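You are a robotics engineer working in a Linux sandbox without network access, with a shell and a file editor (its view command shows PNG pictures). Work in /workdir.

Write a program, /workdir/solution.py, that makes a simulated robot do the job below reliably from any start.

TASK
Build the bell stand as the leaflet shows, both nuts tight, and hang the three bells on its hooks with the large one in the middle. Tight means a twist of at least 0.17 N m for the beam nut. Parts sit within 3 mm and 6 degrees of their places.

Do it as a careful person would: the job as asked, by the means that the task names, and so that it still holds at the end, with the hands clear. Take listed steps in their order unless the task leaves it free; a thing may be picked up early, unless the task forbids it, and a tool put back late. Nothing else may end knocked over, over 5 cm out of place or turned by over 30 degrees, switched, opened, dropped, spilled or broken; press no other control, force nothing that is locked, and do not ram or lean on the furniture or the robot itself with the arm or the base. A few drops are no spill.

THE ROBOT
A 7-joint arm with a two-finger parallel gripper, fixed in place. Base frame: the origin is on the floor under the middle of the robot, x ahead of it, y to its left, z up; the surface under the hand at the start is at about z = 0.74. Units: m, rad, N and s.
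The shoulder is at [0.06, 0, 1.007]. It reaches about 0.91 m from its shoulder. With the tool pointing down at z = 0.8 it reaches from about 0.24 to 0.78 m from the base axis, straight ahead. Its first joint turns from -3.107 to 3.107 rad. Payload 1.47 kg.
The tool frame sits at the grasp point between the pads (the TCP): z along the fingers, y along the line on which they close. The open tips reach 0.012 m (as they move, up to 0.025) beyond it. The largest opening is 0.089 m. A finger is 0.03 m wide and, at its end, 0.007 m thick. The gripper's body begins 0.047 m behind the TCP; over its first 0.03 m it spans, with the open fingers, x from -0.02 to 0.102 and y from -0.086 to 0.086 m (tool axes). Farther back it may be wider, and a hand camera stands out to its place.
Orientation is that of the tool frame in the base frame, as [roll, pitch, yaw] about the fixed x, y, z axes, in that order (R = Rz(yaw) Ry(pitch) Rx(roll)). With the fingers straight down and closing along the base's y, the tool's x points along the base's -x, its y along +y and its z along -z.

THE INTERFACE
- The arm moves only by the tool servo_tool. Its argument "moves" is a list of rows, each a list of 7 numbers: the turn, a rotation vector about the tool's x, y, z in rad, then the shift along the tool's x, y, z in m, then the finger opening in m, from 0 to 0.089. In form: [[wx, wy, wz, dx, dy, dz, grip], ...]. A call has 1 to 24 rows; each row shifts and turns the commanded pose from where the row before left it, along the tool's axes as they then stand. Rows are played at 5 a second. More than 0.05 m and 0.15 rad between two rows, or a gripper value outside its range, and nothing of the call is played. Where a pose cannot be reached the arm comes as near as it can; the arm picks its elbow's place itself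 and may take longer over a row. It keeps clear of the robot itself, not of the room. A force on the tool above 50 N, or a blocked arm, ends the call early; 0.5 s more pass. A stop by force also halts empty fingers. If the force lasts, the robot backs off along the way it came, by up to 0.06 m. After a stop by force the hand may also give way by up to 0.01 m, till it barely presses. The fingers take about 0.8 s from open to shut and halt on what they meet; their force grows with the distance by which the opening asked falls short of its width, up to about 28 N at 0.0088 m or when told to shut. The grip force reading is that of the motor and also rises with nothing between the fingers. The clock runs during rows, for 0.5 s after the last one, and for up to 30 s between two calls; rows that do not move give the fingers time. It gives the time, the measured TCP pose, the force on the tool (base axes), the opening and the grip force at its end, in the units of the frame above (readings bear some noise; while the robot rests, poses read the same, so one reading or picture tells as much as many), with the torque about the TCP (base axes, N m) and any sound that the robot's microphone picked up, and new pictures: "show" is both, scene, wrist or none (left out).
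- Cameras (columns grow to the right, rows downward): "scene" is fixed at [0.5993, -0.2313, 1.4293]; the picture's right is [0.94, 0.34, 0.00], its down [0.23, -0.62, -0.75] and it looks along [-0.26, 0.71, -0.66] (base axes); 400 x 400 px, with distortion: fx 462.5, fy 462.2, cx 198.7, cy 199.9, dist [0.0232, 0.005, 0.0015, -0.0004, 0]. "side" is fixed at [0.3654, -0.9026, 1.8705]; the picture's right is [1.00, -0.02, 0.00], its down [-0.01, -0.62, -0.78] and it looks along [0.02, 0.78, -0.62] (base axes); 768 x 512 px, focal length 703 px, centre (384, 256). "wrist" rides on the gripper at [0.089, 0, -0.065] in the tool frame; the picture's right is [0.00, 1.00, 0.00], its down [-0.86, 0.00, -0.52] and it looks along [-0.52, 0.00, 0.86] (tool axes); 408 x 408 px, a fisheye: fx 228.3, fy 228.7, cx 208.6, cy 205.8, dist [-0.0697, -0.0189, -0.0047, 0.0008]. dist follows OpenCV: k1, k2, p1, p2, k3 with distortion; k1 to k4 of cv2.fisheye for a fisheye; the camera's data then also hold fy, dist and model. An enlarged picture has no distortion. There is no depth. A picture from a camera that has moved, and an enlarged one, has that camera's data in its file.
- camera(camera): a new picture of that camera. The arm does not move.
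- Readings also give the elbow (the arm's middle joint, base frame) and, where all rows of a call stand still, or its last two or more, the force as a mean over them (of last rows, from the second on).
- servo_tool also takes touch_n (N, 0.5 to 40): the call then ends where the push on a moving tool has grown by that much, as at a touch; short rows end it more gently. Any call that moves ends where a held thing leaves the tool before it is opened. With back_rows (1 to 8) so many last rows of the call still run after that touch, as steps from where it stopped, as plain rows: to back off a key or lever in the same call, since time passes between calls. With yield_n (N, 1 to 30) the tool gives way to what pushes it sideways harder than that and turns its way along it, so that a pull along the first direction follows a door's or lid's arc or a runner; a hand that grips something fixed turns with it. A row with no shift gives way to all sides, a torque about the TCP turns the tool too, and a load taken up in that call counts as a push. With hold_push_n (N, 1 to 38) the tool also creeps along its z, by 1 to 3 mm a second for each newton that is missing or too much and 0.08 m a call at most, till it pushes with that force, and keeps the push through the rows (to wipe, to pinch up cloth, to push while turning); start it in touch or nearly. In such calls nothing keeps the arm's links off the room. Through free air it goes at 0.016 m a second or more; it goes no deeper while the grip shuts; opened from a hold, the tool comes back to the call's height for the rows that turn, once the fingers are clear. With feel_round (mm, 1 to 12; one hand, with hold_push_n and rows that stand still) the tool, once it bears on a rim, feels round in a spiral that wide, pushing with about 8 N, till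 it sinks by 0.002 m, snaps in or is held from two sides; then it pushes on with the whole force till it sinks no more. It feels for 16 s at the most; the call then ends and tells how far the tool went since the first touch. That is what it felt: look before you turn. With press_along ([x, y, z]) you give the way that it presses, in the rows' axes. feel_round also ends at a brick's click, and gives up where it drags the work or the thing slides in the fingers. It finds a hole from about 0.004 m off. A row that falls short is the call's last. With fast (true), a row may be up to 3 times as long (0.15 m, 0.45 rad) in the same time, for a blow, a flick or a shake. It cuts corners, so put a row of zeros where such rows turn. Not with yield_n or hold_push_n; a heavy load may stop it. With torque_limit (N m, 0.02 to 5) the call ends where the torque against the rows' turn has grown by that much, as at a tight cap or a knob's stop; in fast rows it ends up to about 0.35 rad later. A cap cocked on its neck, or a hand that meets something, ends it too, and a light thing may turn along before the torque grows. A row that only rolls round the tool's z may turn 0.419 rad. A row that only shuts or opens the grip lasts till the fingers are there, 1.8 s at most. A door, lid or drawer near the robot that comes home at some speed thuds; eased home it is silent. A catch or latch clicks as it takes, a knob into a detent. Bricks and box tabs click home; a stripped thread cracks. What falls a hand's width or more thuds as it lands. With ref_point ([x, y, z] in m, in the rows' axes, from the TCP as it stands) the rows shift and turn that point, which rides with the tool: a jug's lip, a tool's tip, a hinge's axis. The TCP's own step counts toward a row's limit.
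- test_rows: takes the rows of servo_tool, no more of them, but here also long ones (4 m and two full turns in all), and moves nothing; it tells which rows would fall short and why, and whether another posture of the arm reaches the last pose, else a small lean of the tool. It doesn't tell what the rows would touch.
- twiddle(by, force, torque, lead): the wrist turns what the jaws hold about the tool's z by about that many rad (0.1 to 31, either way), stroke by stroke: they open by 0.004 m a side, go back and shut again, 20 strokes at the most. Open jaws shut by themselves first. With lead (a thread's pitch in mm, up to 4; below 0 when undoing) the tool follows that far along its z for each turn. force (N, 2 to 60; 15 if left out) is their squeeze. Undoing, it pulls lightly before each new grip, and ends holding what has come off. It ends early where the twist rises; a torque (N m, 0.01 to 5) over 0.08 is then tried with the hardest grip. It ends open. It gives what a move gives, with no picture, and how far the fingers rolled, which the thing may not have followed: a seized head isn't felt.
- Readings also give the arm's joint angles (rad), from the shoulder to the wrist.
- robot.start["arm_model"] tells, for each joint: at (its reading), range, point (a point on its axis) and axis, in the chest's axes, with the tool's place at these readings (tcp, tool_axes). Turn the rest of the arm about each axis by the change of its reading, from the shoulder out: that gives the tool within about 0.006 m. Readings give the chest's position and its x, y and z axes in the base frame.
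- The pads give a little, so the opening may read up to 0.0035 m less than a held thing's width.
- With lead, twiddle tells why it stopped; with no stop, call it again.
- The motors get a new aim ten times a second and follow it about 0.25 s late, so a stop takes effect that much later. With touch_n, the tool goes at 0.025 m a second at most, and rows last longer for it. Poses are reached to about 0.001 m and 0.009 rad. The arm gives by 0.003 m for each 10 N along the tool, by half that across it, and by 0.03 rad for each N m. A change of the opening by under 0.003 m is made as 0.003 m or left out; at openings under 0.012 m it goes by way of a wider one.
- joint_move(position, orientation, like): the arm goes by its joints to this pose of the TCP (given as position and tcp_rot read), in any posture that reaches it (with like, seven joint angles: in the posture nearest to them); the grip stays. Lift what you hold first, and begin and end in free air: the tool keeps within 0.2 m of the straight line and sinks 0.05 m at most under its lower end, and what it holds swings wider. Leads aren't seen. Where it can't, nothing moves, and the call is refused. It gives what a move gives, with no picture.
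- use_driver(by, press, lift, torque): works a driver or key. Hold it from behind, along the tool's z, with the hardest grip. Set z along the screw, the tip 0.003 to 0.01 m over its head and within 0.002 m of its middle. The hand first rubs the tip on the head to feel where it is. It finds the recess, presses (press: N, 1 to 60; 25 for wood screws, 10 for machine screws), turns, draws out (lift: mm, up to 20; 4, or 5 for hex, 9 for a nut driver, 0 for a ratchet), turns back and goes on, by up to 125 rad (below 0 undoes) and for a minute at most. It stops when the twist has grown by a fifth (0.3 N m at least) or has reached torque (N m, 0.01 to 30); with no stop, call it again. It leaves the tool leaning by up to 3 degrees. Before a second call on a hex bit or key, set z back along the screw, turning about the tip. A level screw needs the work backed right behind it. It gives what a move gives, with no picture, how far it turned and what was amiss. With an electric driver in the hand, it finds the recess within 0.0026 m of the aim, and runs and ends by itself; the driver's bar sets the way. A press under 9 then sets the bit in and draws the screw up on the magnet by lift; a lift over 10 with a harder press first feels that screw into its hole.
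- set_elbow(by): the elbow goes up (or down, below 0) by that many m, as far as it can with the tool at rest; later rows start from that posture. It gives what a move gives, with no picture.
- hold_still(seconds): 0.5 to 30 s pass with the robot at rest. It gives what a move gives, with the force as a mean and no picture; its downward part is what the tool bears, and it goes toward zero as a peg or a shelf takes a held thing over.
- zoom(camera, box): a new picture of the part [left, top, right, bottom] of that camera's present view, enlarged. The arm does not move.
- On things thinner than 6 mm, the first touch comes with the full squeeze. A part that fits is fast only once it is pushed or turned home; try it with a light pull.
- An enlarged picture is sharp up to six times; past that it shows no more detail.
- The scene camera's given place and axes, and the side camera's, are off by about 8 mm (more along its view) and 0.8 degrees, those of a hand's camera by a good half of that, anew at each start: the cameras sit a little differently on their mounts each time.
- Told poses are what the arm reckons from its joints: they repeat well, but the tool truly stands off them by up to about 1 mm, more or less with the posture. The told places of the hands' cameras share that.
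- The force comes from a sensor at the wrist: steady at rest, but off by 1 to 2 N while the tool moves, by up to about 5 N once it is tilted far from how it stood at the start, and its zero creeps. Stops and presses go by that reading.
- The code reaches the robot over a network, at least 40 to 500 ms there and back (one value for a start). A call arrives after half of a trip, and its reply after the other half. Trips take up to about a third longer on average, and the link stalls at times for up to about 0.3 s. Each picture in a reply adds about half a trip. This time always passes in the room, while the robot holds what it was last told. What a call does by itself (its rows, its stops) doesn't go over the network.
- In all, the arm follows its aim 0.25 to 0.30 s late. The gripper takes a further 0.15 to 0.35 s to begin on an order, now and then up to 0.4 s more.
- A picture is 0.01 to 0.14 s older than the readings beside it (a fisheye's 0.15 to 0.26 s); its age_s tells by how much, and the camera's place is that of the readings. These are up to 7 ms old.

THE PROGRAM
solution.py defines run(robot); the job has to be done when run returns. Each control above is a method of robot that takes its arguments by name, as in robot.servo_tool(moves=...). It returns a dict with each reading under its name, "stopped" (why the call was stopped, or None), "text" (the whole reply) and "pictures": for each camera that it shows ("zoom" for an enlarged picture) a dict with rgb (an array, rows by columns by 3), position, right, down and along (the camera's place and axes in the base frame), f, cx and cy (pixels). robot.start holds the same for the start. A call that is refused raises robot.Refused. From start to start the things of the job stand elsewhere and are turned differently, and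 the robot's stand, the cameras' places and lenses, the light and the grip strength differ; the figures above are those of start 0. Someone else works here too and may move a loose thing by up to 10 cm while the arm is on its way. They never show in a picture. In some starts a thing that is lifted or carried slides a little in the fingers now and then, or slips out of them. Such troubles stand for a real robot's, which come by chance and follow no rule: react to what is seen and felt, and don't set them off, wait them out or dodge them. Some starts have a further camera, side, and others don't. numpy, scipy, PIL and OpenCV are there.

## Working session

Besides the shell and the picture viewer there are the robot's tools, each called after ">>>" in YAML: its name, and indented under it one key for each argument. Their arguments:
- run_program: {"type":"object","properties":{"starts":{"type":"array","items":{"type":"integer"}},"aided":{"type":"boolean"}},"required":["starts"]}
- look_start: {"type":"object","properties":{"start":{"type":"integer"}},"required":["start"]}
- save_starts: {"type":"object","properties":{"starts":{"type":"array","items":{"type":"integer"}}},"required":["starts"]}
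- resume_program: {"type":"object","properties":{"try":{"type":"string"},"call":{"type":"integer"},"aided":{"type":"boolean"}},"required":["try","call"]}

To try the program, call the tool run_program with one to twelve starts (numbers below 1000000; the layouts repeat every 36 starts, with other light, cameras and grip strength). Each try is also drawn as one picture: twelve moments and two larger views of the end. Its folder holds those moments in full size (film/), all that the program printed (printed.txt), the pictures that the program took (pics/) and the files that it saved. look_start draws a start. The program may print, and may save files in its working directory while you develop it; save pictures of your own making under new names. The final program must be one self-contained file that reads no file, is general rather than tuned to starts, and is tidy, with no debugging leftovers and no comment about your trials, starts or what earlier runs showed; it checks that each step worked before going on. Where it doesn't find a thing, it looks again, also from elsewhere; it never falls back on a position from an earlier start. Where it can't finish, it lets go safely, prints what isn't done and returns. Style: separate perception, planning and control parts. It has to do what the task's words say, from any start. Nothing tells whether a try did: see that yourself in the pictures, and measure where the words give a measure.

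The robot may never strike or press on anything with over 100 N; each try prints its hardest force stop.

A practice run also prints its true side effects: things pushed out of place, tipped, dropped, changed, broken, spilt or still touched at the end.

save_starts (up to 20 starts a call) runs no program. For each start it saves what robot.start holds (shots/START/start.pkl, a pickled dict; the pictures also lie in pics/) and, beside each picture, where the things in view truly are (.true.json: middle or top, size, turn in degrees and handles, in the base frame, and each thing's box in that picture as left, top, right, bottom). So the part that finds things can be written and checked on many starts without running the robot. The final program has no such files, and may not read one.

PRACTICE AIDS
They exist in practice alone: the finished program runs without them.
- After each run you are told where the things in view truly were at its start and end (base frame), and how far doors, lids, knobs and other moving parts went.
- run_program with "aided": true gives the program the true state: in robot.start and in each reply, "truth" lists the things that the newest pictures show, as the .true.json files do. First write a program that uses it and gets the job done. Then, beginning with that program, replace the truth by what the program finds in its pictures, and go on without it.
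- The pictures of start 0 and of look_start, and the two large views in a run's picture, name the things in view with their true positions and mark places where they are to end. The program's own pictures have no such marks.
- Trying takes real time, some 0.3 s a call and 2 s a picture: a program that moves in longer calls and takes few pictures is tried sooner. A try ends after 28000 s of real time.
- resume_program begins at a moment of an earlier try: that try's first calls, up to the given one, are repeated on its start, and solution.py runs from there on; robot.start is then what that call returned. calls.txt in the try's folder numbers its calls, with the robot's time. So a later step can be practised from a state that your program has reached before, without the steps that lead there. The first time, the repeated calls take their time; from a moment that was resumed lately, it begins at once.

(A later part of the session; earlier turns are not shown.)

```bash
cd /workdir && cat src/10_head.py src/60_job.py
```

```text
"""Build the brass bell stand and hang its three bells.

The program has five parts:
  models      the shapes of the parts, the leaflet and the hand, and the arm's kinematics
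  perception  finds the parts in the hand camera's pictures and calibrates camera and arm
  planning    chooses grasps, places and paths that are in reach and clear
  control     moves the arm and the fingers
  job         the leaflet's steps, each checked before the next one begins

Poses are 4 x 4 matrices in the base frame. Units are m, rad and N unless marked as mm.
"""
import contextlib
import functools
import itertools
from collections import deque, namedtuple

import cv2
import numpy as np
from scipy.ndimage import maximum_filter1d
from scipy.optimize import least_squares
from scipy.spatial import ConvexHull, cKDTree
from scipy.spatial.transform import Rotation

MM = 1e-3
DEG = np.pi / 180
X, Y, Z = np.eye(3)


class Trouble(Exception):
    """A step did not work out; it may be tried again."""


class NoWay(Trouble):
    """The arm cannot get to a pose; nothing has moved."""


class NotFound(Trouble):
    """A whole search was in vain."""


def frame(rotation=None, origin=(0, 0, 0)):
    pose = np.eye(4)
    if rotation is not None:
        pose[:3, :3] = rotation
    pose[:3, 3] = origin
    return pose


def shift(offset):
    return frame(None, offset)


def spin(rotvec, about=(0, 0, 0)):
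    """The turn by a rotation vector about a point."""
    rotation = Rotation.from_rotvec(rotvec).as_matrix()
    return frame(rotation, about - rotation @ about)


def inverse(pose):
    return frame(pose[:3, :3].T, -pose[:3, :3].T @ pose[:3, 3])


def apply(pose, points):
    return np.asarray(points) @ pose[:3, :3].T + pose[:3, 3]


def unit(vector):
    return vector / np.linalg.norm(vector)


def heading(angle):
    return np.array([np.cos(angle), np.sin(angle), 0.0])


def azimuth(vector):
    return np.arctan2(vector[1], vector[0])


def wrap(angle):
    return (angle + np.pi) % (2 * np.pi) - np.pi


def angle_between(a, b):
    return np.arctan2(np.linalg.norm(np.cross(a, b)), a @ b)


def turn_between(a, b):
    """The rotation vector, in base axes, that turns pose a's axes into pose b's."""
    return Rotation.from_matrix(b[:3, :3] @ a[:3, :3].T).as_rotvec()


def tipped(pose, tip):
    """A pose turned about its origin till its z is so far from the vertical."""
    hinge = unit(np.cross(Z, pose[:3, 2]) + 1e-9 * X)
    return spin((tip - angle_between(Z, pose[:3, 2])) * hinge, pose[:3, 3]) @ pose


def near(a, b, distance, angle):
    return (np.linalg.norm(b[:3, 3] - a[:3, 3]) < distance
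            and np.linalg.norm(turn_between(a, b)) < angle)


def blend(a, b, share):
    """The pose so far along the straight way from a to b."""
    origin = a[:3, 3]
    return shift(share * (b[:3, 3] - origin)) @ spin(share * turn_between(a, b), origin) @ a


def straight_way(stops, pace, turn):
    """Poses on straight ways from stop to stop, no more than pace and turn apart."""
    yield stops[0]
    for a, b in zip(stops, stops[1:]):
        count = int(max(np.linalg.norm(b[:3, 3] - a[:3, 3]) / pace,
                        np.linalg.norm(turn_between(a, b)) / turn)) + 1
        for k in range(1, count + 1):
            yield blend(a, b, k / count)


def hand_pose(point, bearing, lean=0.0):
    """The tool at a point, fingers down, its x on a bearing, the fingers then leant toward that."""
    ahead = heading(bearing)
    return frame(np.column_stack([ahead, np.cross(-Z, ahead), -Z]), point) @ spin(lean * Y)
# ======================================================================================
# The job
# ======================================================================================

MOST_STEPS, MOST_SETBACKS = 200, 15  # in all, and since a part last went into its seat
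MOST_TRIES, MOST_DOUBTS = 2, 3
SNUG, FULL_TWIST = 0.08, 0.35  # N m
PROOF_TWISTS = (0.21, 0.2, 0.19, 0.18, 0.18)  # N m; a weak grip passes a lower one, but after more strokes
SLID = 1.5 * MM  # a change of the fingers' opening that tells of a part sliding between them


class Job:
    """Goes through the leaflet's steps, and checks each before it begins the next."""

    def __init__(self, robot):
        self.scene, self.arm = Scene(), Arm(robot.start)
        self.hand = Hand(robot, self.arm)
        self.eyes, self.planner = Eyes(robot, self.hand, self.scene), Planner(self.scene, self.arm)
        self.move = None  # what is being done with the part in the hand
        self.tries = 0  # how often it has been offered to its seat
        self.doubts = 0  # how often a part could not be made out in the hand, since the last was seated
        self.stand_lost = False  # whether the stand did not show where it was expected
        self.way_out = []  # poses that lead from a tight place back to free air

    # ---- getting about

    def travel(self, tool, opening=OPEN):
        """Take the empty hand to a pose in free air on a clear path; it arrives so far open."""
        hand = self.hand
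        hand.fingers(min(opening, hand.opening))
        self.follow(self.planner.path(hand.joints, tool, round(hand.width, 3)), tool)
        hand.fingers(opening)

    def haul(self, tool):
        """Take the hand and its load to a pose in free air, low over the table if that can be done.

        Returns whether the load stayed put between the fingers; the hand halts where it does not.
        """
        hand, width = self.hand, self.hand.width
        stops = self.planner.low_way(hand.aim, tool, round(width, 3))
        if stops is None:
            self.follow(self.planner.path(hand.joints, tool, round(width, 3)), tool)
            return True
        for first in range(0, len(stops), 6):
            hand.go(stops[first:first + 6])
            if abs(hand.width - width) > SLID:
                return False
            self.mind_elbow()
        return True

    def mind_elbow(self):
        """Swing the elbow back, with the tool at rest, if it has drifted toward the robot's mast."""
        hand, tool = self.hand, self.hand.aim
        postures, strains = self.arm.solve([tool])
        if hand.joints[0] > 1.55 and strains[0] < np.inf:
            steps = int(abs(hand.joints[2] - postures[0, 2]) / 0.2) + 1
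            with contextlib.suppress(NoWay):
                for joints in np.linspace(hand.joints, postures[0], steps + 1)[1:]:
                    hand.swing(tool, joints)

    def follow(self, postures, tool):
        """Go through some postures by the joints; where that is refused, the same way by the tool."""
        for pose, joints in zip([*self.arm.forward(np.array(postures))[0][:-1], tool], postures):
            try:
                self.hand.swing(pose, joints)
            except NoWay:
                self.hand.go([*self.arm.forward(np.linspace(self.hand.joints, joints, 12))[0][1:-1], pose])

    def lookouts(self, bearings):
        """Go from pose to pose high over the table, for a wide view on each bearing."""
        for bearing in np.array(bearings) * DEG:
            tool = hand_pose(self.arm.shoulder + 0.47 * heading(bearing) + 0.075 * Z, bearing, 28 * DEG)
            with contextlib.suppress(NoWay):
                if self.scene.leaflet is None:
                    self.follow(in_steps([self.hand.joints, self.arm.solve([tool])[0][0]]), tool)
                else:
                    self.travel(tool)
                yield

    def looks_at(self, point, count, distance=0.3):
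        """Go to poses from which the camera sees a point, each from another side."""
        options, chosen = self.planner.viewpoints(point, distance, self.hand.joints), []
        while options and len(chosen) < count:
            novelty = [min((np.linalg.norm(turn_between(tool, other) * (2, 2, 1)) for other in chosen),
                           default=0) for tool in options]
            tool = options.pop(np.argmax(novelty))
            with contextlib.suppress(NoWay):
                self.travel(tool)
                chosen.append(tool)
                yield

    # ---- finding the things

    def survey(self):
        """Find the leaflet and the base, calibrate the camera on the base, and find the parts."""
        hand, eyes, scene = self.hand, self.eyes, self.scene
        if scene.leaflet is None:
            hand.go([shift(max(scene.table + 0.35 - hand.pose[2, 3], 0) * Z) @ hand.pose], 0.04)
        views = []
        for bearings in ([85, 55, 25, -5], [-30, 10, 40, 70, 100]):
            views += [eyes.view() for _ in self.lookouts(bearings)]
            if eyes.size_up(views):
                break
        else:
            raise NotFound("the leaflet or the base was not found")
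        base = scene.first("base")
        closer = [eyes.view(base.points[::10], 0.02) for _ in self.looks_at(base.centre - 0.03 * Z, 6, 0.33)]
        if not eyes.calibrate(closer):
            raise Trouble("the camera could not be calibrated")
        scene.leaflet = find_leaflet(views, scene.table)
        scene.wall = find_wall(views, scene.leaflet)
        self.search()
        scene.mark_ground()

    def search(self):
        """Look for missing parts: where they were last seen, over the whole table, at odd places."""
        scene, odd_places = self.scene, []
        while scene.last_seen:
            self.hunt(*scene.last_seen.popitem())
        for _ in self.lookouts([-5, 25, 55, 85, 100, 70, 40, 10, -30] if scene.missing() else []):
            odd_places += self.eyes.scan()
            if not scene.missing():
                return
        places = [apply(scene.first("base").pose, [x, 0, 0.05]) for x in (-0.08, 0.08)]
        for place in odd_places:
            if all(np.linalg.norm((place - other)[:2]) > 0.1 for other in places):
                places.insert(-2, place)
        for place, kind in itertools.product(places[-6:], scene.missing()):
            self.hunt(kind, place)

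    def hunt(self, kind, place):
        """Look round a place for a missing part, which may lean on another or be in a seat."""
        scene, part = self.scene, Part(kind, shift(place))
        if kind in scene.missing() and self.examine(part, place):
            part.seat = next((seat for seat in scene.open_seats()
                              if seat.kind == kind and scene.is_seated(part.pose, seat)), None)
            scene.parts.append(part)

    def examine(self, part, place):
        """Measure a part from several sides, first widely round a place. Returns whether it is there."""
        below = np.array([*place[:2], self.scene.table])
        region = [place] + [below + 0.11 * heading(bearing * DEG) for bearing in range(0, 360, 45)]
        views = [self.eyes.view(np.array(region), part.shape.radius / 2)
                 for _ in self.looks_at((place + 3 * below) / 4, 4, 0.28 + part.shape.radius / 2)]
        if self.eyes.examine(views, part, place, 0.13) < 0.55:
            return False
        views = [self.eyes.view(part.centre[None], part.shape.radius + 0.015)
                 for _ in self.looks_at(part.centre, 4, 0.2 + part.shape.radius)]
        return self.eyes.examine(views, part, part.centre, 0.02) > 0.64

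    def find_stand(self):
        """Look for the stand round where it was."""
        stand = self.scene.whole_stand()
        if not self.examine(stand, stand.centre):
            raise NotFound("the stand was not found")
        reversed_ends = stand.pose[:3, 0] @ self.scene.first("base").pose[:3, 0] < 0
        self.scene.move_base(stand.pose @ spin(np.pi * reversed_ends * Z))
        self.stand_lost = False

    def find_again(self, part, search):
        """Measure where a part rests that the hand has just left, or look round for it."""
        if not self.eyes.locate(part, search):
            self.scene.lose(part)
            self.eyes.scan()

    # ---- taking a part

    def fetch(self):
        """Take up the next part, or move it to where it can be taken."""
        scene, planner = self.scene, self.planner
        seats = scene.open_seats()
        parts = [part for part in scene.loose() if part.kind in {seat.kind for seat in seats}]
        if not parts:
            missing = scene.missing()
            self.search()
            if scene.missing() == missing and seats[0].kind not in {part.kind for part in scene.loose()}:
                raise NotFound(f"no {seats[0].kind} was found")
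            return
        plan = planner.next_move(parts, seats, self.hand.joints)
        if plan is None:
            return self.nudge(parts)
        part, self.move = plan
        grasp = self.move.grasp
        if (self.come_to(part, part.pose @ inverse(grasp.grip), grasp.opening)
                and planner.pick_room(part, grasp, planner.room(part)) > -1 * MM):
            self.pick(part, grasp)
            if self.move.seat is None:  # so that no detour is made again and again
                planner.shun_attempt()
            if grasp.drag:
                self.slide(part)

    def come_to(self, part, tool, opening):
        """Bring the hand before a pose at a part. Returns whether the part is still as it was."""
        scene, before, known = self.scene, part.pose, len(self.scene.parts)
        self.planner.attempt = tool
        self.travel(tool @ BACK_OFF, opening)
        self.eyes.scan()
        if part in scene.parts:
            plain = self.eyes.locate(part, needed=0.8) and (part.lies_plainly or not scene.by_plate(part))
            if not plain and not part.examined:
                scene.lose(part)
        return (part in scene.parts and len(scene.parts) >= known
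                and near(before, part.pose, 12 * MM, 15 * DEG))

    def nudge(self, parts):
        """Push or roll a part out that is too close to something, or too far off, for a grasp."""
        hand, scene = self.hand, self.scene
        part, nudge = next(((part, nudge) for part in parts if (nudge := self.planner.nudge(part))),
                           (parts[0], None))
        if nudge is None and self.planner.ask_less():
            return
        if nudge is None:
            scene.lose(part)
            raise NotFound(f"no way was found to move the {part.kind}")
        before, raised = part.centre, shift(nudge.rise * Z)
        if not self.come_to(part, raised @ nudge.tool, 0.0):
            return
        self.planner.attempt = nudge.tool
        start = shift(part.centre - before) @ nudge.tool
        part.pose = shift(nudge.way / 2) @ part.pose
        scene.lose(part)
        self.reach_in(raised @ start)
        self.way_out.insert(0, raised @ start)
        if nudge.pressing:
            hand.feel([shift(-6 * MM * Z) @ start], 2.0)
            hand.line([shift(nudge.way) @ hand.aim], 3 * MM, hold_push_n=4.0)
            self.way_out = [hand.pose @ BACK_OFF]
        else:
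            hand.feel([start], 3.0)
            self.way_out.insert(0, hand.aim)
            hand.line([shift(nudge.way) @ hand.aim], 3 * MM, touch_n=6.0)
        self.back_out()

    def reach_in(self, tool):
        """Bring the open fingers gently round something."""
        self.way_out = [tool @ BACK_OFF]
        self.hand.go([tool @ blend(np.eye(4), BACK_OFF, 0.65)])
        if not self.hand.feel([tool]):
            raise Trouble("the fingers met something on their way in")

    def pick(self, part, grasp):
        hand, scene = self.hand, self.scene
        part.examined = False
        self.reach_in(part.pose @ inverse(grasp.grip))
        hand.fingers(0.0)
        if hand.empty or not (grasp.drag or -6 * MM < hand.width - grasp.width < 3 * MM):
            raise Trouble(f"the fingers missed the {part.kind}")
        self.move = self.move._replace(grasp=grasp._replace(width=hand.width))
        scene.held, scene.grip, self.tries = part, grasp.grip, 0
        self.way_out = [LIFT @ hand.aim]

    def let_go(self, opening):
        """Open the fingers and back the hand off."""
        hand, scene = self.hand, self.scene
        if scene.held:
            scene.held.pose, scene.held = hand.pose @ scene.grip, None
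        hand.fingers(opening)
        self.way_out, self.planner.standard = [hand.aim @ BACK_OFF], AS_A_RULE
        self.back_out()

    def back_out(self):
        """Leave a tight place, unless something has a firm hold on the hand."""
        stops, self.way_out = self.way_out, []
        if stops and not self.hand.feel(stops, 12.0) and "force" in self.hand.reading["stopped"]:
            self.way_out = stops[-1:]
            raise Trouble("the hand was held back")

    def slide(self, part):
        *level, down = self.planner.way_to_goal(part, self.move)
        if self.hand.feel(level, 10.0):
            self.hand.feel([down], 3.0)
        self.let_go(self.move.grasp.opening)
        self.find_again(part, 15 * MM)

    # ---- placing a part

    def deliver(self, seats):
        """Bring the part in the hand to its seat, or to the table for a better grasp."""
        part = self.scene.held
        self.back_out()
        self.carry(part, [seat for seat in seats if seat.kind == part.kind])
        if self.move.seat is None:
            return self.put_down(part)
        self.tries += 1
        (self.hang if part.kind in BELLS else self.lower_on_rods)(part)
        self.let_go(self.move.grasp.opening)
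        part.seat, self.doubts = self.move.seat, 0
        part.pose = shift(THREAD * (part.kind == "nut") * Z) @ self.move.goal
        self.confirm(part)

    def check_grip(self):
        """Measure how the part lies in the hand. If it has slid, its goal has to be chosen anew.

        One that cannot be made out has probably sagged, and goes to the table to be taken afresh.
        """
        hand, scene, grasp = self.hand, self.scene, self.move.grasp
        made_out = self.eyes.check_grip()
        if hand.empty:
            raise Trouble(f"the {scene.held.kind} has left the hand")
        if not made_out and self.move.seat and self.doubts < MOST_DOUBTS:
            self.tries, self.doubts = MOST_TRIES, self.doubts + 1
            scene.held.pose = shift(-0.01 * Z) @ scene.held.pose
            scene.grip = inverse(hand.pose) @ scene.held.pose
        steady = near(grasp.grip, scene.grip, 6 * MM, 4 * DEG) and abs(hand.width - grasp.width) < SLID
        self.move = self.move._replace(grasp=grasp._replace(grip=scene.grip, width=hand.width),
                                       goal=self.move.goal if steady else None)

    def check_goal(self):
        """Look at what is round the goal, and measure a seat anew.

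        If the stand does not show, the part goes to the table, so that an empty hand can look for it.
        """
        base = self.scene.first("base")
        before = base.pose
        self.eyes.scan()
        if self.move.seat and self.eyes.check_stand():
            self.move = self.move._replace(goal=base.pose @ inverse(before) @ self.move.goal)
        elif self.move.seat:
            self.planner.shun_attempt()
            self.move, self.tries, self.stand_lost = self.move._replace(goal=None), MOST_TRIES, True

    def goal_holds(self, part):
        return (self.move.goal is not None
                and self.planner.place_room(part, self.move, self.planner.room()) > -1 * MM)

    def carry(self, part, seats):
        """Bring the part before its goal, and measure both from there."""
        planner = self.planner
        self.check_grip()
        for _ in range(6):
            if not self.goal_holds(part):
                self.move = planner.onward(self.move.grasp, seats, self.tries < MOST_TRIES)
            hover, *_, planner.attempt = planner.way_to_goal(part, self.move)
            if arrived := self.haul(hover):
                self.check_goal()
            self.check_grip()
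            if (arrived and self.goal_holds(part)
                    and near(hover, planner.way_to_goal(part, self.move)[0], 0.01, 8 * DEG)):
                return
        raise Trouble(f"the {part.kind} did not get to its place")

    def put_down(self, part):
        tool = self.move.goal @ inverse(self.scene.grip)
        self.way_out = [LIFT @ tool]
        self.hand.go([shift(0.015 * Z) @ tool])
        self.hand.feel([shift(-0.7 * MM * Z) @ tool], 3.0)
        self.let_go(self.move.grasp.opening)
        part.pose = self.planner.at_rest(part.pose)
        self.find_again(part, 10 * MM)

    def short_of_goal(self):
        """How far the held part is above its goal."""
        self.hand.settle()
        if self.hand.empty:
            raise Trouble(f"the {self.scene.held.kind} has left the hand")
        miss = (self.hand.pose @ self.scene.grip - self.move.goal)[:3, 3]
        if np.hypot(*miss[:2]) > 8 * MM or miss[2] < -4.5 * MM:
            raise Trouble(f"the {self.scene.held.kind} has gone past its seat")
        return miss[2]

    def lower_on_rods(self, part):
        """Lower a pillar or the beam over the rods till it bears, or start a nut on its thread."""
        hand, hover = self.hand, self.planner.way_to_goal(part, self.move)[0]
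        holes = [(x, 0, 0) for x in (-ROD_OFFSET, ROD_OFFSET)] if part.kind == "beam" else [(0, 0, 0)]
        entry = shift(-18 * MM * Z) @ hover
        hand.go([hover, entry], 5 * MM)
        hand.trim(entry, apply(self.scene.grip, holes))
        self.way_out = [hover]
        at_tip = ROD_TOP - SEAT_HEIGHT[part.kind] - 4 * MM
        for attempt in range(5):
            if attempt:
                hand.feel_round((5 if self.short_of_goal() > at_tip else 2.5) * MM)
            hand.feel([shift(-(self.short_of_goal() + 6.5 * MM) * Z) @ hand.aim], 5.0)
            short = self.short_of_goal()
            if part.kind == "nut" and short < THREAD + 4.5 * MM and self.start_thread():
                return
            if part.kind != "nut" and short < (4 if attempt else 2) * MM:
                return
        raise Trouble(f"the {part.kind} did not go onto its rod")

    def start_thread(self):
        """Turn the nut onto the rod's tip. Returns whether it then stands a light pull."""
        hand = self.hand
        turn = np.clip(2.6 - hand.joints[6], 0, 1.5)
        start = hand.aim
        hand.go([start @ spin(turn * Z) @ shift(turn / (2 * np.pi) * PITCH * Z)])
        caught = not hand.line([shift(3 * MM * Z) @ hand.aim], 0.5 * MM, touch_n=3.0)
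        if not caught:
            hand.go([shift(3 * MM * Z) @ start])
            hand.feel([shift(-2 * MM * Z) @ start])
        return caught

    def hang(self, part):
        """Pass a bell's ring over its hook and lower it into the hook's dip."""
        hand, stops = self.hand, self.planner.way_to_goal(part, self.move)
        hand.go([stops[0], blend(stops[0], stops[1], 0.5)])
        for k in range(1, len(stops)):
            self.way_out = stops[:k][::-1]
            if not hand.feel([stops[k]], 3.0) and not near(hand.pose, stops[-1], 3.5 * MM, 5 * DEG):
                raise Trouble(f"the {part.kind} met something on its way to the hook")
        if not hand.reading["stopped"]:
            hand.line([shift(-6.5 * MM * Z) @ hand.aim], 1 * MM, touch_n=3.0)
        self.short_of_goal()

    def square_up(self, bell):
        """Turn a bell that hangs askew till its ring lies along the beam."""
        hand, scene = self.hand, self.scene
        bell.corrections += 1
        self.travel(self.planner.grasp_in_seat(bell, hand.joints) @ BACK_OFF, RING_OPENING)
        self.confirm(bell)
        tool = self.planner.grasp_in_seat(bell, hand.joints)
        turn = spin(-scene.twist(bell) * Z, apply(bell.pose, RING_HEIGHT[bell.kind] * Z))
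        self.travel(tool @ BACK_OFF, RING_OPENING)
        self.reach_in(tool)
        hand.fingers(0.0)
        hand.feel([turn @ tool])
        bell.pose = turn @ bell.pose
        self.let_go(RING_OPENING)
        self.confirm(bell)

    def tighten(self, nut):
        """Run a started nut down to the beam and twist it as hard as the fingers can."""
        hand, scene = self.hand, self.scene
        tool = self.planner.grasp_in_seat(nut, hand.joints)
        self.travel(tool @ BACK_OFF, NUT_OPENING)
        self.confirm(nut)
        seat_height = scene.seat_pose(nut.seat)[2, 3]
        gap = np.clip(nut.pose[2, 3] - seat_height, 0, THREAD)
        tool = shift([*nut.pose[:2, 3], seat_height + gap + 2 * MM] - (tool @ NUT_GRIP)[:3, 3]) @ tool
        self.travel(tool @ BACK_OFF, NUT_OPENING)
        self.reach_in(tool)
        firm = False
        if hand.screw(2 * np.pi * (gap + 2.5 * MM) / PITCH, SNUG, PITCH):
            for proof in PROOF_TWISTS:
                hand.feel([shift((tool[2, 3] - gap - hand.aim[2, 3]) * Z) @ hand.aim])  # clear of the beam
                hand.screw(10.0, FULL_TWIST)
                if firm := hand.screw(0.8, proof):
                    break
        nut.pose = shift((hand.pose[2, 3] - tool[2, 3]) * Z) @ nut.pose
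        self.let_go(NUT_OPENING)
        self.confirm(nut)
        nut.tight = firm and nut.pose[2, 3] - seat_height < THREAD / 2
        if not nut.tight:
            raise Trouble(f"the {nut.seat.name} is not tight yet")

    # ---- checking

    def confirm(self, part):
        """Make sure that a part is in its seat, by looks from other sides if need be."""
        for _ in itertools.chain([None], self.looks_at(part.centre, 4, 0.22)):
            if self.eyes.check_seat(part):
                return
        self.find_stand()
        if not self.eyes.check_seat(part):
            self.scene.lose(part)
            raise Trouble(f"the {part.seat.name} is not in its place")

    def inspect(self):
        """Look the finished stand over."""
        beam = self.scene.first("beam")
        for _ in self.looks_at(apply(beam.pose, [0, -0.03, -0.03]), 1):
            self.eyes.check_stand()
        for seat in itertools.chain(*STEPS[2:]):
            self.confirm(self.scene.in_seat(seat))

    # ---- the whole

    def step(self):
        """Do the next thing that is due. Returns whether the job is done."""
        scene = self.scene
        seats = scene.open_seats()
        if scene.ground is None:
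            self.survey()
        elif scene.held:
            self.deliver(seats)
        elif self.stand_lost:
            self.find_stand()
        elif scene.last_seen:
            self.search()
        elif scene.slack_nuts():
            self.tighten(scene.slack_nuts()[0])
        elif scene.askew_bells():
            self.square_up(scene.askew_bells()[0])
        elif seats:
            self.fetch()
        else:
            self.inspect()
            return not scene.askew_bells()
        return False

    def recover(self):
        """After a setback, get the hand back to free air, with its part if that comes along."""
        hand, scene = self.hand, self.scene
        hand.settle()
        if not (scene.held and hand.empty):
            self.planner.shun_attempt()
        if scene.held:
            self.move = self.move._replace(goal=None)
            with contextlib.suppress(Trouble):
                if not hand.empty:
                    return self.back_out()
            hand.settle()
            scene.held.pose = hand.pose @ scene.grip
            scene.lose(scene.held)
            scene.held, self.way_out = None, [hand.pose @ BACK_OFF]
        if not hand.empty:
            hand.fingers(min(hand.width + 14 * MM, OPEN))
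        with contextlib.suppress(Trouble):
            self.back_out()
        self.way_out = []

    def withdraw(self):
        """Put down what is still held, and leave the table with the hand open and high."""
        hand, scene = self.hand, self.scene
        self.recover()
        if scene.held:
            with contextlib.suppress(Trouble):
                self.deliver([])
            self.recover()
        if scene.held:  # with no free spot in reach, it is lowered till it bears
            hand.feel([shift((scene.table - hand.pose[2, 3]) * Z) @ hand.aim])
            self.let_go(min(hand.width + 14 * MM, OPEN))
        next(self.lookouts([np.clip(hand.joints[0] / DEG, -30, 90), 30]), None)
        return True

    def persist(self, action, patience):
        """Repeat an action till it tells that it is done, or till setbacks wear the patience out."""
        left, shaken, least_undone = patience, False, len(self.scene.undone())
        for _ in range(MOST_STEPS):
            try:
                if shaken:
                    self.recover()
                shaken = False
                if action():
                    return
            except Exception as trouble:
                print(f"Setback: {trouble}.")
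                left, shaken = left - (5 if isinstance(trouble, NotFound) else 1), True
                if left <= 0:
                    return
            if len(self.scene.undone()) < least_undone:
                left, least_undone = patience, len(self.scene.undone())

    def run(self):
        self.persist(self.step, MOST_SETBACKS)
        self.persist(self.withdraw, 3)
        left = self.scene.undone()
        print("Not done: " + ", ".join(left) + "." if left else "The stand is built and the bells hang.")


def run(robot):
    Job(robot).run()
```

```bash
cd /workdir && sed -n 1,380p src/40_planning.py
```

```text
# ======================================================================================
# Planning
# ======================================================================================

Grasp = namedtuple("Grasp", "grip width opening cost drag")  # grip: the part in the tool frame
Move = namedtuple("Move", "grasp goal seat cost")  # with no seat, the goal is on the table
# Where the shut fingers start, how they go on, and from how high they come down to the start.
Nudge = namedtuple("Nudge", "tool way pressing rise", defaults=[0.0])

BACK_OFF = shift(-0.07 * Z)  # from a grasp to where the hand comes in from and leaves to
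LIFT = shift(0.02 * Z)
TRAVEL_ROOM = 15 * MM
# The gap kept from the leaflet and the wall, how much wider than a part the fingers open round it,
# how many moves are compared, and how much the room that they leave counts.
Standard = namedtuple("Standard", "leeway play choices caution")
AS_A_RULE, IN_A_PINCH = Standard(6 * MM, 14 * MM, 4, 1.5), Standard(2 * MM, 6 * MM, 30, 15.0)
CAMERA = np.array([0.089, 0, -0.065])
# From so many degrees of tip a part rights itself when it is let go.
SAFE_TIP = {"pillar": 0, "beam": 36, "nut": 12, "small bell": 24, "large bell": 24}
NUT_OPENING, RING_OPENING = 39 * MM, 40 * MM
NUT_GRIP = shift((fingertip(25 * MM) + 2.5 * MM) * Z) @ spin(np.pi * Y)  # upright, on the tool's axis


def in_steps(postures):
    """The postures after the first, with more between them where a joint has far to go."""
    longest = np.array([1.2, 1, 1, 1, 1.6, 1.6, 2.4])
    return [posture for a, b in zip(postures, postures[1:])
            for posture in np.linspace(a, b, int((np.abs(b - a) / longest).max()) + 2)[1:]]


def box_gap(points, boxes):
    """The least distance between points and boxes, up to 5 cm; below 0, how deep one is inside."""
    points = points[((points > boxes.min((0, 1)) - 0.05) & (points < boxes.max((0, 1)) + 0.05)).all(1)]
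    outside = np.maximum(boxes[:, 0] - points[:, None], points[:, None] - boxes[:, 1])
    gap = np.sqrt((outside.clip(0) ** 2).sum(2).min(initial=0.05 ** 2))
    return gap if gap > 0 else outside.max(2).min()


def table_room(tools, opening, table):
    """For each tool pose, the room to spare between the hand and the table."""
    heights = tools[:, 2, :3] @ hand_points(opening)[:128].T + tools[:, 2, 3:] - table
    return np.minimum(heights[:, :16].min(1) - 1 * MM, heights[:, 96:].min(1) - 5 * MM)


MAP_CELL, MAP_HALF = 5 * MM, 220
MAP = np.moveaxis(np.mgrid[-MAP_HALF:MAP_HALF + 1, -MAP_HALF:MAP_HALF + 1, :1][..., 0], 0, -1) * MAP_CELL


def map_cells(points):
    """The indices of points in a map of the table."""
    cells = np.round(points[..., :2] / MAP_CELL).astype(int).clip(-MAP_HALF, MAP_HALF) + MAP_HALF
    return cells[..., 0], cells[..., 1]


class Room:
    """How much room the robot and its load have, beyond the least gap that each thing needs."""

    def __init__(self, scene, arm, without=None, leeway=AS_A_RULE.leeway):
        self.arm, self.leeway = arm, leeway
        self.table, self.leaflet = scene.table, leaflet_solid(scene.leaflet)
        self.leaflet_pose, self.wall, self.ground = scene.leaflet, inverse(scene.wall)[0], scene.ground
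        self.stand, self.loose = (
            cKDTree(np.vstack([part.points for part in group if part is not without] + [-Z]))
            for group in (scene.stand(), scene.loose()))

    def heights(self):
        """A map of how high things stand over the table."""
        local = apply(inverse(self.leaflet_pose), MAP)
        under = (np.abs(local[..., 1]) < LEAFLET_WIDTH / 2) & (local[..., 0] < LEAFLET_DEPTH)
        heights = under * np.clip(local[..., 0] / LEAFLET_LEAN, 0, 1) * LEAFLET_HEIGHT
        points = np.vstack([self.stand.data, self.loose.data])
        np.maximum.at(heights, map_cells(points), points[:, 2] - self.table)
        return np.where(MAP @ self.wall[:3] + self.wall[3] > 0, 1.0, heights)

    def inland(self):
        """A map of how far the table is known to reach round each point."""
        return 0.02 - self.ground.distance(MAP + self.table * Z)

    def free_map(self):
        free = (self.inland > 0) & (self.heights < 1 * MM)
        inside, outside = (cv2.distanceTransform(np.uint8(mask), cv2.DIST_L2, 5) for mask in (free, ~free))
        return (inside - outside) * MAP_CELL

    def free_round(self, points):
        """How far the bare table reaches round each point; below 0, how far off it is."""
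        return self.free_map[map_cells(points)]

    def fixtures(self, points, radii=0.0):
        to_wall = -(points @ self.wall[:3] + self.wall[3])
        return (np.minimum(self.leaflet.distance(points), to_wall) - radii).min() - self.leeway

    def for_load(self, points, seating=False):
        trees = [self.loose] if seating else [self.loose, self.stand]
        gap = min(tree.query(points, distance_upper_bound=0.05)[0].min() for tree in trees)
        return min(gap - 4 * MM, self.fixtures(points))

    def along(self, tools, joints, opening, load=None, seating=False, least=-2 * MM):
        """The least room at some tool poses, or the first that is under least.

        The load is points in the tool frame.
        """
        room = table_room(tools, opening, self.table).min()
        if room < least:
            return room
        room, boxes = 0.03, hand_boxes(opening)
        spheres, radii = self.arm.links(joints)
        for tool, centres in zip(tools, spheres):
            room = min(room, self.fixtures(apply(tool, hand_points(opening))),
                       self.fixtures(centres, radii), (centres[:, 2] - radii).min() - self.table)
            for tree, gap in ((self.stand, 1 * MM), (self.loose, 3 * MM)):
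                room = min(room, box_gap(apply(inverse(tool), tree.data), boxes) - gap,
                           (tree.query(centres, distance_upper_bound=0.12)[0] - radii).min() - gap)
            if load is not None:
                room = min(room, self.for_load(apply(tool, load), seating))
            if room < least:
                break
        return room

    def through(self, stops, opening, load=None, seating=False):
        """The least room on straight ways through some tool poses; below 0 if out of reach."""
        tools = np.array(list(straight_way(stops, 15 * MM, 0.12)))
        joints, strain = self.arm.solve(tools)
        if not np.isfinite(strain).all() or np.abs(np.diff(joints, axis=0)).max(initial=0) > 0.5:
            return -1.0
        return self.along(tools, joints, opening, load, seating)


def pad_on(point, bearing, lean, width, depth, aside=0.0):
    """The tool with a point between its pads, so deep behind their tips and aside along x."""
    return hand_pose(point, bearing, lean) @ shift([-aside, 0, depth - fingertip(width)])


def standing_grasps(part):
    """(tool, width, cost, drag) for a part that stands on its foot."""
    kind, yaw = part.kind, azimuth(part.pose[:3, 0])
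    all_round, both_ways = np.arange(0, 360, 15) * DEG, (yaw, yaw + np.pi)
    if kind == "pillar":
        head = apply(part.pose, 0.101 * Z)
        for bearing, lean in itertools.product(all_round, np.array([0, 15, 30, 45, 60]) * DEG):
            yield pad_on(head, bearing, lean, 19 * MM, 25 * MM), 19 * MM, 2 * lean, False
    elif kind == "nut":
        for bearing in all_round:
            yield hand_pose(part.pose[:3, 3], bearing) @ shift(-NUT_GRIP[:3, 3]), 25 * MM, 0, False
        for bearing, lean in itertools.product(all_round, np.array([25, 45]) * DEG):
            tool = hand_pose(part.pose[:3, 3], bearing, lean)
            yield rest_tips(tool, 25 * MM, part.bottom), 25 * MM, 2, False
    elif kind in BELLS:
        ring, depth = apply(part.pose, RING_HEIGHT[kind] * Z), (14 if kind == BELLS[0] else 10) * MM
        for bearing, lean in itertools.product(both_ways, np.array([-20, -10, 10, 20, 35]) * DEG):
            tool = pad_on(ring, bearing + np.pi / 2, lean, 26 * MM, depth, 2 * MM * np.sign(lean))
            yield tool, 26 * MM, 2 * abs(lean), False
    elif kind == "beam":
        for bearing, lean in itertools.product(both_ways, np.array([0, 15, 30, 45, 55]) * DEG):
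            tool = rest_tips(hand_pose(part.pose[:3, 3], bearing, lean), 4 * MM, part.pose[2, 3] + 10.5 * MM)
            yield tool, 4 * MM, 3 * lean, False
            for x in (-85 * MM, 85 * MM):
                tool = hand_pose(apply(part.pose, x * X), bearing, lean)
                yield rest_tips(tool, 18 * MM, part.bottom), 18 * MM, 1 + lean, True
            for x in (-HOOK_SPACING, 0, HOOK_SPACING):
                tool = hand_pose(apply(part.pose, [x, -35 * MM, 0]), bearing + np.pi / 2, lean)
                tool = rest_tips(tool, 5 * MM, part.bottom)
                if box_gap(apply(inverse(tool), part.points), hand_boxes(0.02)) > 4 * MM:  # off the crest
                    yield tool, 5 * MM, 2 + lean + 10 * abs(x), True


def rest_tips(tool, width, floor):
    """Shift a tool so that its pads are over where its TCP was, their tips just above a floor."""
    tips = np.array([(x, 0, fingertip(width)) for x in (-15 * MM, 15 * MM)]) @ tool[:3, :3].T
    low = tips[tips[:, 2].argmin()]
    anchor = tips.mean(0) + min(1, 2.5 * np.hypot(*tool[:2, 2])) * (low - tips.mean(0))
    return shift([-anchor[0], -anchor[1], floor + 1.5 * MM - tool[2, 3] - low[2]]) @ tool


def between_pads(points, tool, width, rim=0.0):
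    """The tool's y of those points that the pads would close on, leaving out a rim of the pads."""
    x, y, z = apply(inverse(tool), points).T
    return y[(np.abs(x) < 15 * MM - rim) & (np.abs(y) < OPEN / 2) & (z < fingertip(width) - rim)]


WAISTS = {"pillar": [(0, 45, 21), (0, 68, 19), (0, 22, 21), (0, 95, 19)],  # y, z and width
          "beam": [(-22, 3, 5)], "nut": [(0, 11, 25)],
          "small bell": [(0, 18, 29)], "large bell": [(0, 22, 38)]}


def lying_grasps(part):
    """(tool, width, cost, drag) for a part on its side: across a waist or a hook, or end to end."""
    axis, points = part.pose[:3, 2], part.points
    toward_foot = azimuth(-axis)
    for rank, (y, z, width) in enumerate(np.array(WAISTS[part.kind]) * MM):
        waist, tip = apply(part.pose, [0, y, z]), fingertip(width)
        floor = max(part.bottom, waist[2] - width / 2 - 3 * MM)
        for way, lean in itertools.product((0, np.pi), np.array([-30, -15, 0, 15, 30, 45, 60]) * DEG):
            tool = rest_tips(hand_pose(waist, toward_foot + way, lean), width, floor)
            corners = apply(inverse(part.pose) @ tool, [(x * MM, 0, tip) for x in (-15, 15)])
            if tool[:3, 2] @ axis < -0.1 and part.kind != "beam":  # keep the fingertips off its foot
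                tool = shift(max(2 * MM - corners[:, 2].min(), 0) * unit(axis * (1, 1, 0))) @ tool
            for along in np.outer([0, 3, 6, 9], MM * unit(axis * (1, 1, 0))):  # and off its flare
                moved = shift(along) @ tool
                if (apply(inverse(moved), [waist, waist + 5.5 * MM * axis])[:, 2].min() < tip - 2 * MM
                        and np.ptp(between_pads(points, moved, width, -1 * MM)) < width + 4 * MM):
                    yield moved, width + 2 * MM * along.any(), 1.5 * rank + abs(lean), False
                    break
    if part.kind == "nut":
        for way, skew, lean in itertools.product((-90, 90), (0, -20, 20), (0, 20, 35, 50)):
            tool = hand_pose(part.centre, toward_foot + (way + skew) * DEG, lean * DEG)
            yield rest_tips(tool, 34 * MM, part.bottom), 34 * MM, 2 + (lean + 4 * abs(skew)) * DEG, True


def rough_grasps(part, step=15, leans=(-32, -18, 0, 20, 40, 55, 68), depth=4 * MM, drags=(False, True)):
    """(tool, width, cost, drag) round the middle of a part from any side, to get it into the open."""
    points, middle = part.points, apply(part.pose, part.shape.points.mean(0))
    bearings, leans = np.arange(0, 360, step) * DEG, np.array(leans) * DEG
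    for bearing, lean, rise in itertools.product(bearings, leans, (0, 12 * MM)):
        tool = hand_pose(middle + depth * np.sin(lean) * heading(bearing), bearing, lean)
        lowered = rest_tips(tool, 0.03, part.bottom + rise)
        whole, inner = (between_pads(points, lowered, 0.03, rim) for rim in (0, 3 * MM))
        if len(inner) and np.ptp(inner) > (width := np.ptp(whole)) - 2 * MM and width < 0.07:
            tool = rest_tips(tool @ shift((whole.min() + width / 2) * Y), width, part.bottom + rise)
            yield from ((tool, width, 60 * width + abs(lean) + drag, drag) for drag in drags)


def fine_grasps(part):
    """Shallow grasps at closely spaced angles, to drag a part from where there is hardly any room."""
    return rough_grasps(part, 2, (-25, -10, 10, 30, 45, 53, 59, 64), -2 * MM, [True])


def end_grasps(part):
    """Nearly level grasps on the near end of a part, to draw it out from under the beam."""
    for depth in (-4 * MM, -12 * MM, -20 * MM, -28 * MM):
        options = rough_grasps(part, 10, (45, 57, 66, 74), depth, [True])
        yield from (option for option in options if option[1] > 2 * RING_RADIUS)  # more than a sliver


def leverage(part, way):
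    """The spots at which a part can be pushed one way, and what share of the push its points follow.

    The beam can also be swung round by an end.
    """
    local = part.shape.points[::3]
    yield part.points.mean(0), np.ones((len(local), 1))
    if part.kind == "beam" and abs(part.pose[:3, 0] @ way) < 0.6:
        for end in (-1, 1):
            yield apply(part.pose, end * 90 * MM * X), (end * local[:, :1] + 50 * MM) / (140 * MM)


def pushes(part, spot, way):
    """Nudges with a fingertip behind a spot of a part, the hand upright, leaning or on its side."""
    points, ahead, boxes = part.points[::3], unit(way), hand_boxes(0.0)
    tips = box_corners(boxes[[0, 5]]).reshape(-1, 3)
    tips = tips[tips[:, 2] > fingertip(0) - 1 * MM]
    low, high = (bound(boxes[[0, 1, 5, 6]], axis=(0, 1)) for bound in (np.min, np.max))
    attitudes = [spin(lean * DEG * Y) for lean in (0, -30, 30, 45, 60)]
    attitudes += [spin(lean * DEG * Y) @ spin(roll * DEG * Z) for lean in (35, 55) for roll in (90, -90)]
    for turn, attitude, rise in itertools.product(range(0, 360, 30), attitudes, (0, 12 * MM)):
        tool = hand_pose(spot, azimuth(way) + turn * DEG) @ attitude
        corners = apply(tool, tips)
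        lowest = corners[corners[:, 2] < corners[:, 2].min() + 1 * MM].mean(0)
        tool = shift([*(spot - lowest)[:2], part.bottom + rise + 3 * MM - lowest[2]]) @ tool
        swept = apply(inverse(tool), points + np.arange(60, 0, -3)[:, None, None] * MM * ahead)
        gaps = np.maximum(low - swept, swept - high).max(2).min(1)
        behind = 60 * MM - 3 * MM * np.argmax(gaps < 3 * MM) + 3 * MM
        tool = shift(-behind * ahead) @ tool
        if gaps.min() < -2 * MM and box_gap(apply(inverse(tool), points), boxes) > 2 * MM:
            yield Nudge(tool, way + 3 * MM * ahead, False)


def rolls(part, way):
    """Nudges that roll a lying part under the fingertips, which it crosses at half their speed."""
    distance, axis = np.linalg.norm(way), part.pose[:3, 2]
    if part.upright or distance > 0.021 or abs(axis @ way) > 0.1 * distance:
        return
    for along, turn in itertools.product(np.array([0, -0.3, 0.3]) * part.shape.radius, (0, np.pi)):
        tool = hand_pose(part.centre + along * axis - (distance - 11 * MM) * unit(way), azimuth(way) + turn)
        under = np.abs(apply(inverse(tool), part.points)[:, :2]) < (15 * MM, 7 * MM)
        tool[2, 3] = part.points[under.all(1), 2].max(initial=0) + fingertip(0) + 3 * MM
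        yield Nudge(tool, 2 * way, True)


class Planner:
    """Finds the moves that bring a part to its seat, and ways for the arm between them."""

    def __init__(self, scene, arm):
        self.scene, self.arm = scene, arm
        self.attempt = None  # the tool pose that is being tried
        self.shunned = deque(maxlen=8)  # the latest of those that led nowhere
        self.standard = AS_A_RULE
        self.random = np.random.default_rng(0)

    def room(self, without=None):
        return Room(self.scene, self.arm, without, self.standard.leeway)

    def ask_less(self):
        """Allow smaller gaps, or else what has failed before. Returns whether that allows more."""
        if self.standard is AS_A_RULE:
            self.standard = IN_A_PINCH
            return True
        self.standard, more = AS_A_RULE, bool(self.shunned)
        self.shunned.clear()
        return more

    def shun_attempt(self):
        if self.attempt is not None:
            self.shunned.append(self.attempt)
        self.attempt = None

    def solve(self, tools):
        """Postures and costs for tool poses. One failure makes a pose dearer, two rule it out."""
        postures, strains = self.arm.solve(tools)
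        failures = [sum(near(shunned, tool, 0.02, 20 * DEG) for shunned in self.shunned) for tool in tools]
        return postures, strains + np.take([0, 1.5, np.inf], np.array(failures, int), mode="clip")

    def next_move(self, parts, seats, joints):
        """The part to take next and the first move of its shortest route to a seat, or None.

        Parts near the stand are taken sooner, which clears the way for the others.
        """
        def effort(part, move):
            return move.cost + 10 * np.linalg.norm(part.centre - self.scene.first("base").centre)

        for count in (1, 2, 3):
            found = []
            for part in parts:
                fitting = [seat for seat in seats if seat.kind == part.kind]
                if move := self.route(part, self.grasps(part, joints), fitting, count, self.room(part)):
                    found.append((part, move))
            if found:
                return min(found, key=lambda entry: effort(*entry))
        for part in parts:
            families = [None, rough_grasps] + [fine_grasps] * (self.standard is IN_A_PINCH)
            families += [end_grasps] * (part.kind in BELLS and self.scene.on_plate(part))
            grasps = [grasp for family in families for grasp in self.grasps(part, joints, family)]
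            if move := self.route(part, grasps, [], 3, self.room(part)):
                return part, move
        return None

    def onward(self, grasp, seats, direct):
        """The best move for the held part as it lies in the hand; if not direct, to the table."""
        part, room = self.scene.held, self.room()
        for count, ahead in [(1, seats)] * direct + [(2, seats), (3, seats), (2, []), (3, [])]:
            move = self.route(part, [grasp], ahead, count, room)
            if move:
                return move
        raise Trouble(f"no place was found for the {part.kind}")

    def grasps(self, part, joints=None, family=None):
        """The grasps on a part that are in reach, the easiest first."""
        options = list((family or (standing_grasps if part.upright else lying_grasps))(part))
        postures, strains = self.solve([option[0] for option in options])
        if joints is not None:
            strains += 0.4 * np.abs(postures - joints).max(1)
        play = self.standard.play
        grasps = [Grasp(inverse(tool) @ part.pose, width, round(width + play, 3), cost + strain, drag)
                  for (tool, width, cost, drag), strain in zip(options, strains) if strain < np.inf]
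        return sorted(grasps, key=lambda grasp: grasp.cost)

    def route(self, part, grasps, seats, count, room, any_will_do=False):
        """The first move of a route of so many moves to one of the seats, or None."""
        moves, (wanted, looks_ahead) = [], (1, 6) if any_will_do else (self.standard.choices, 60)
        for grasp in grasps:
            if len(moves) == wanted or looks_ahead <= 0 or any(move.cost < grasp.cost for move in moves):
                break
            if count == 1:
                options = self.seat_moves(part, grasp, seats, room)
                if not options:
                    continue
            elif (rest := self.rest_for(part, grasp, count == 2, not seats)) is None:
                continue
            spare = 0.03 if part is self.scene.held else self.pick_room(part, grasp, room)
            if spare < 0:
                continue
            for move in (options if count == 1 else self.table_moves(part, grasp, rest, room))[:30]:
                least = min(spare, self.place_room(part, move, room))
                if least < 0:
                    continue
                cost = move.cost + self.standard.caution * max(1 - least / (12 * MM), 0)
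                if count > 1 and seats:
                    there, looks_ahead = Part(part.kind, self.at_rest(move.goal)), looks_ahead - 1
```

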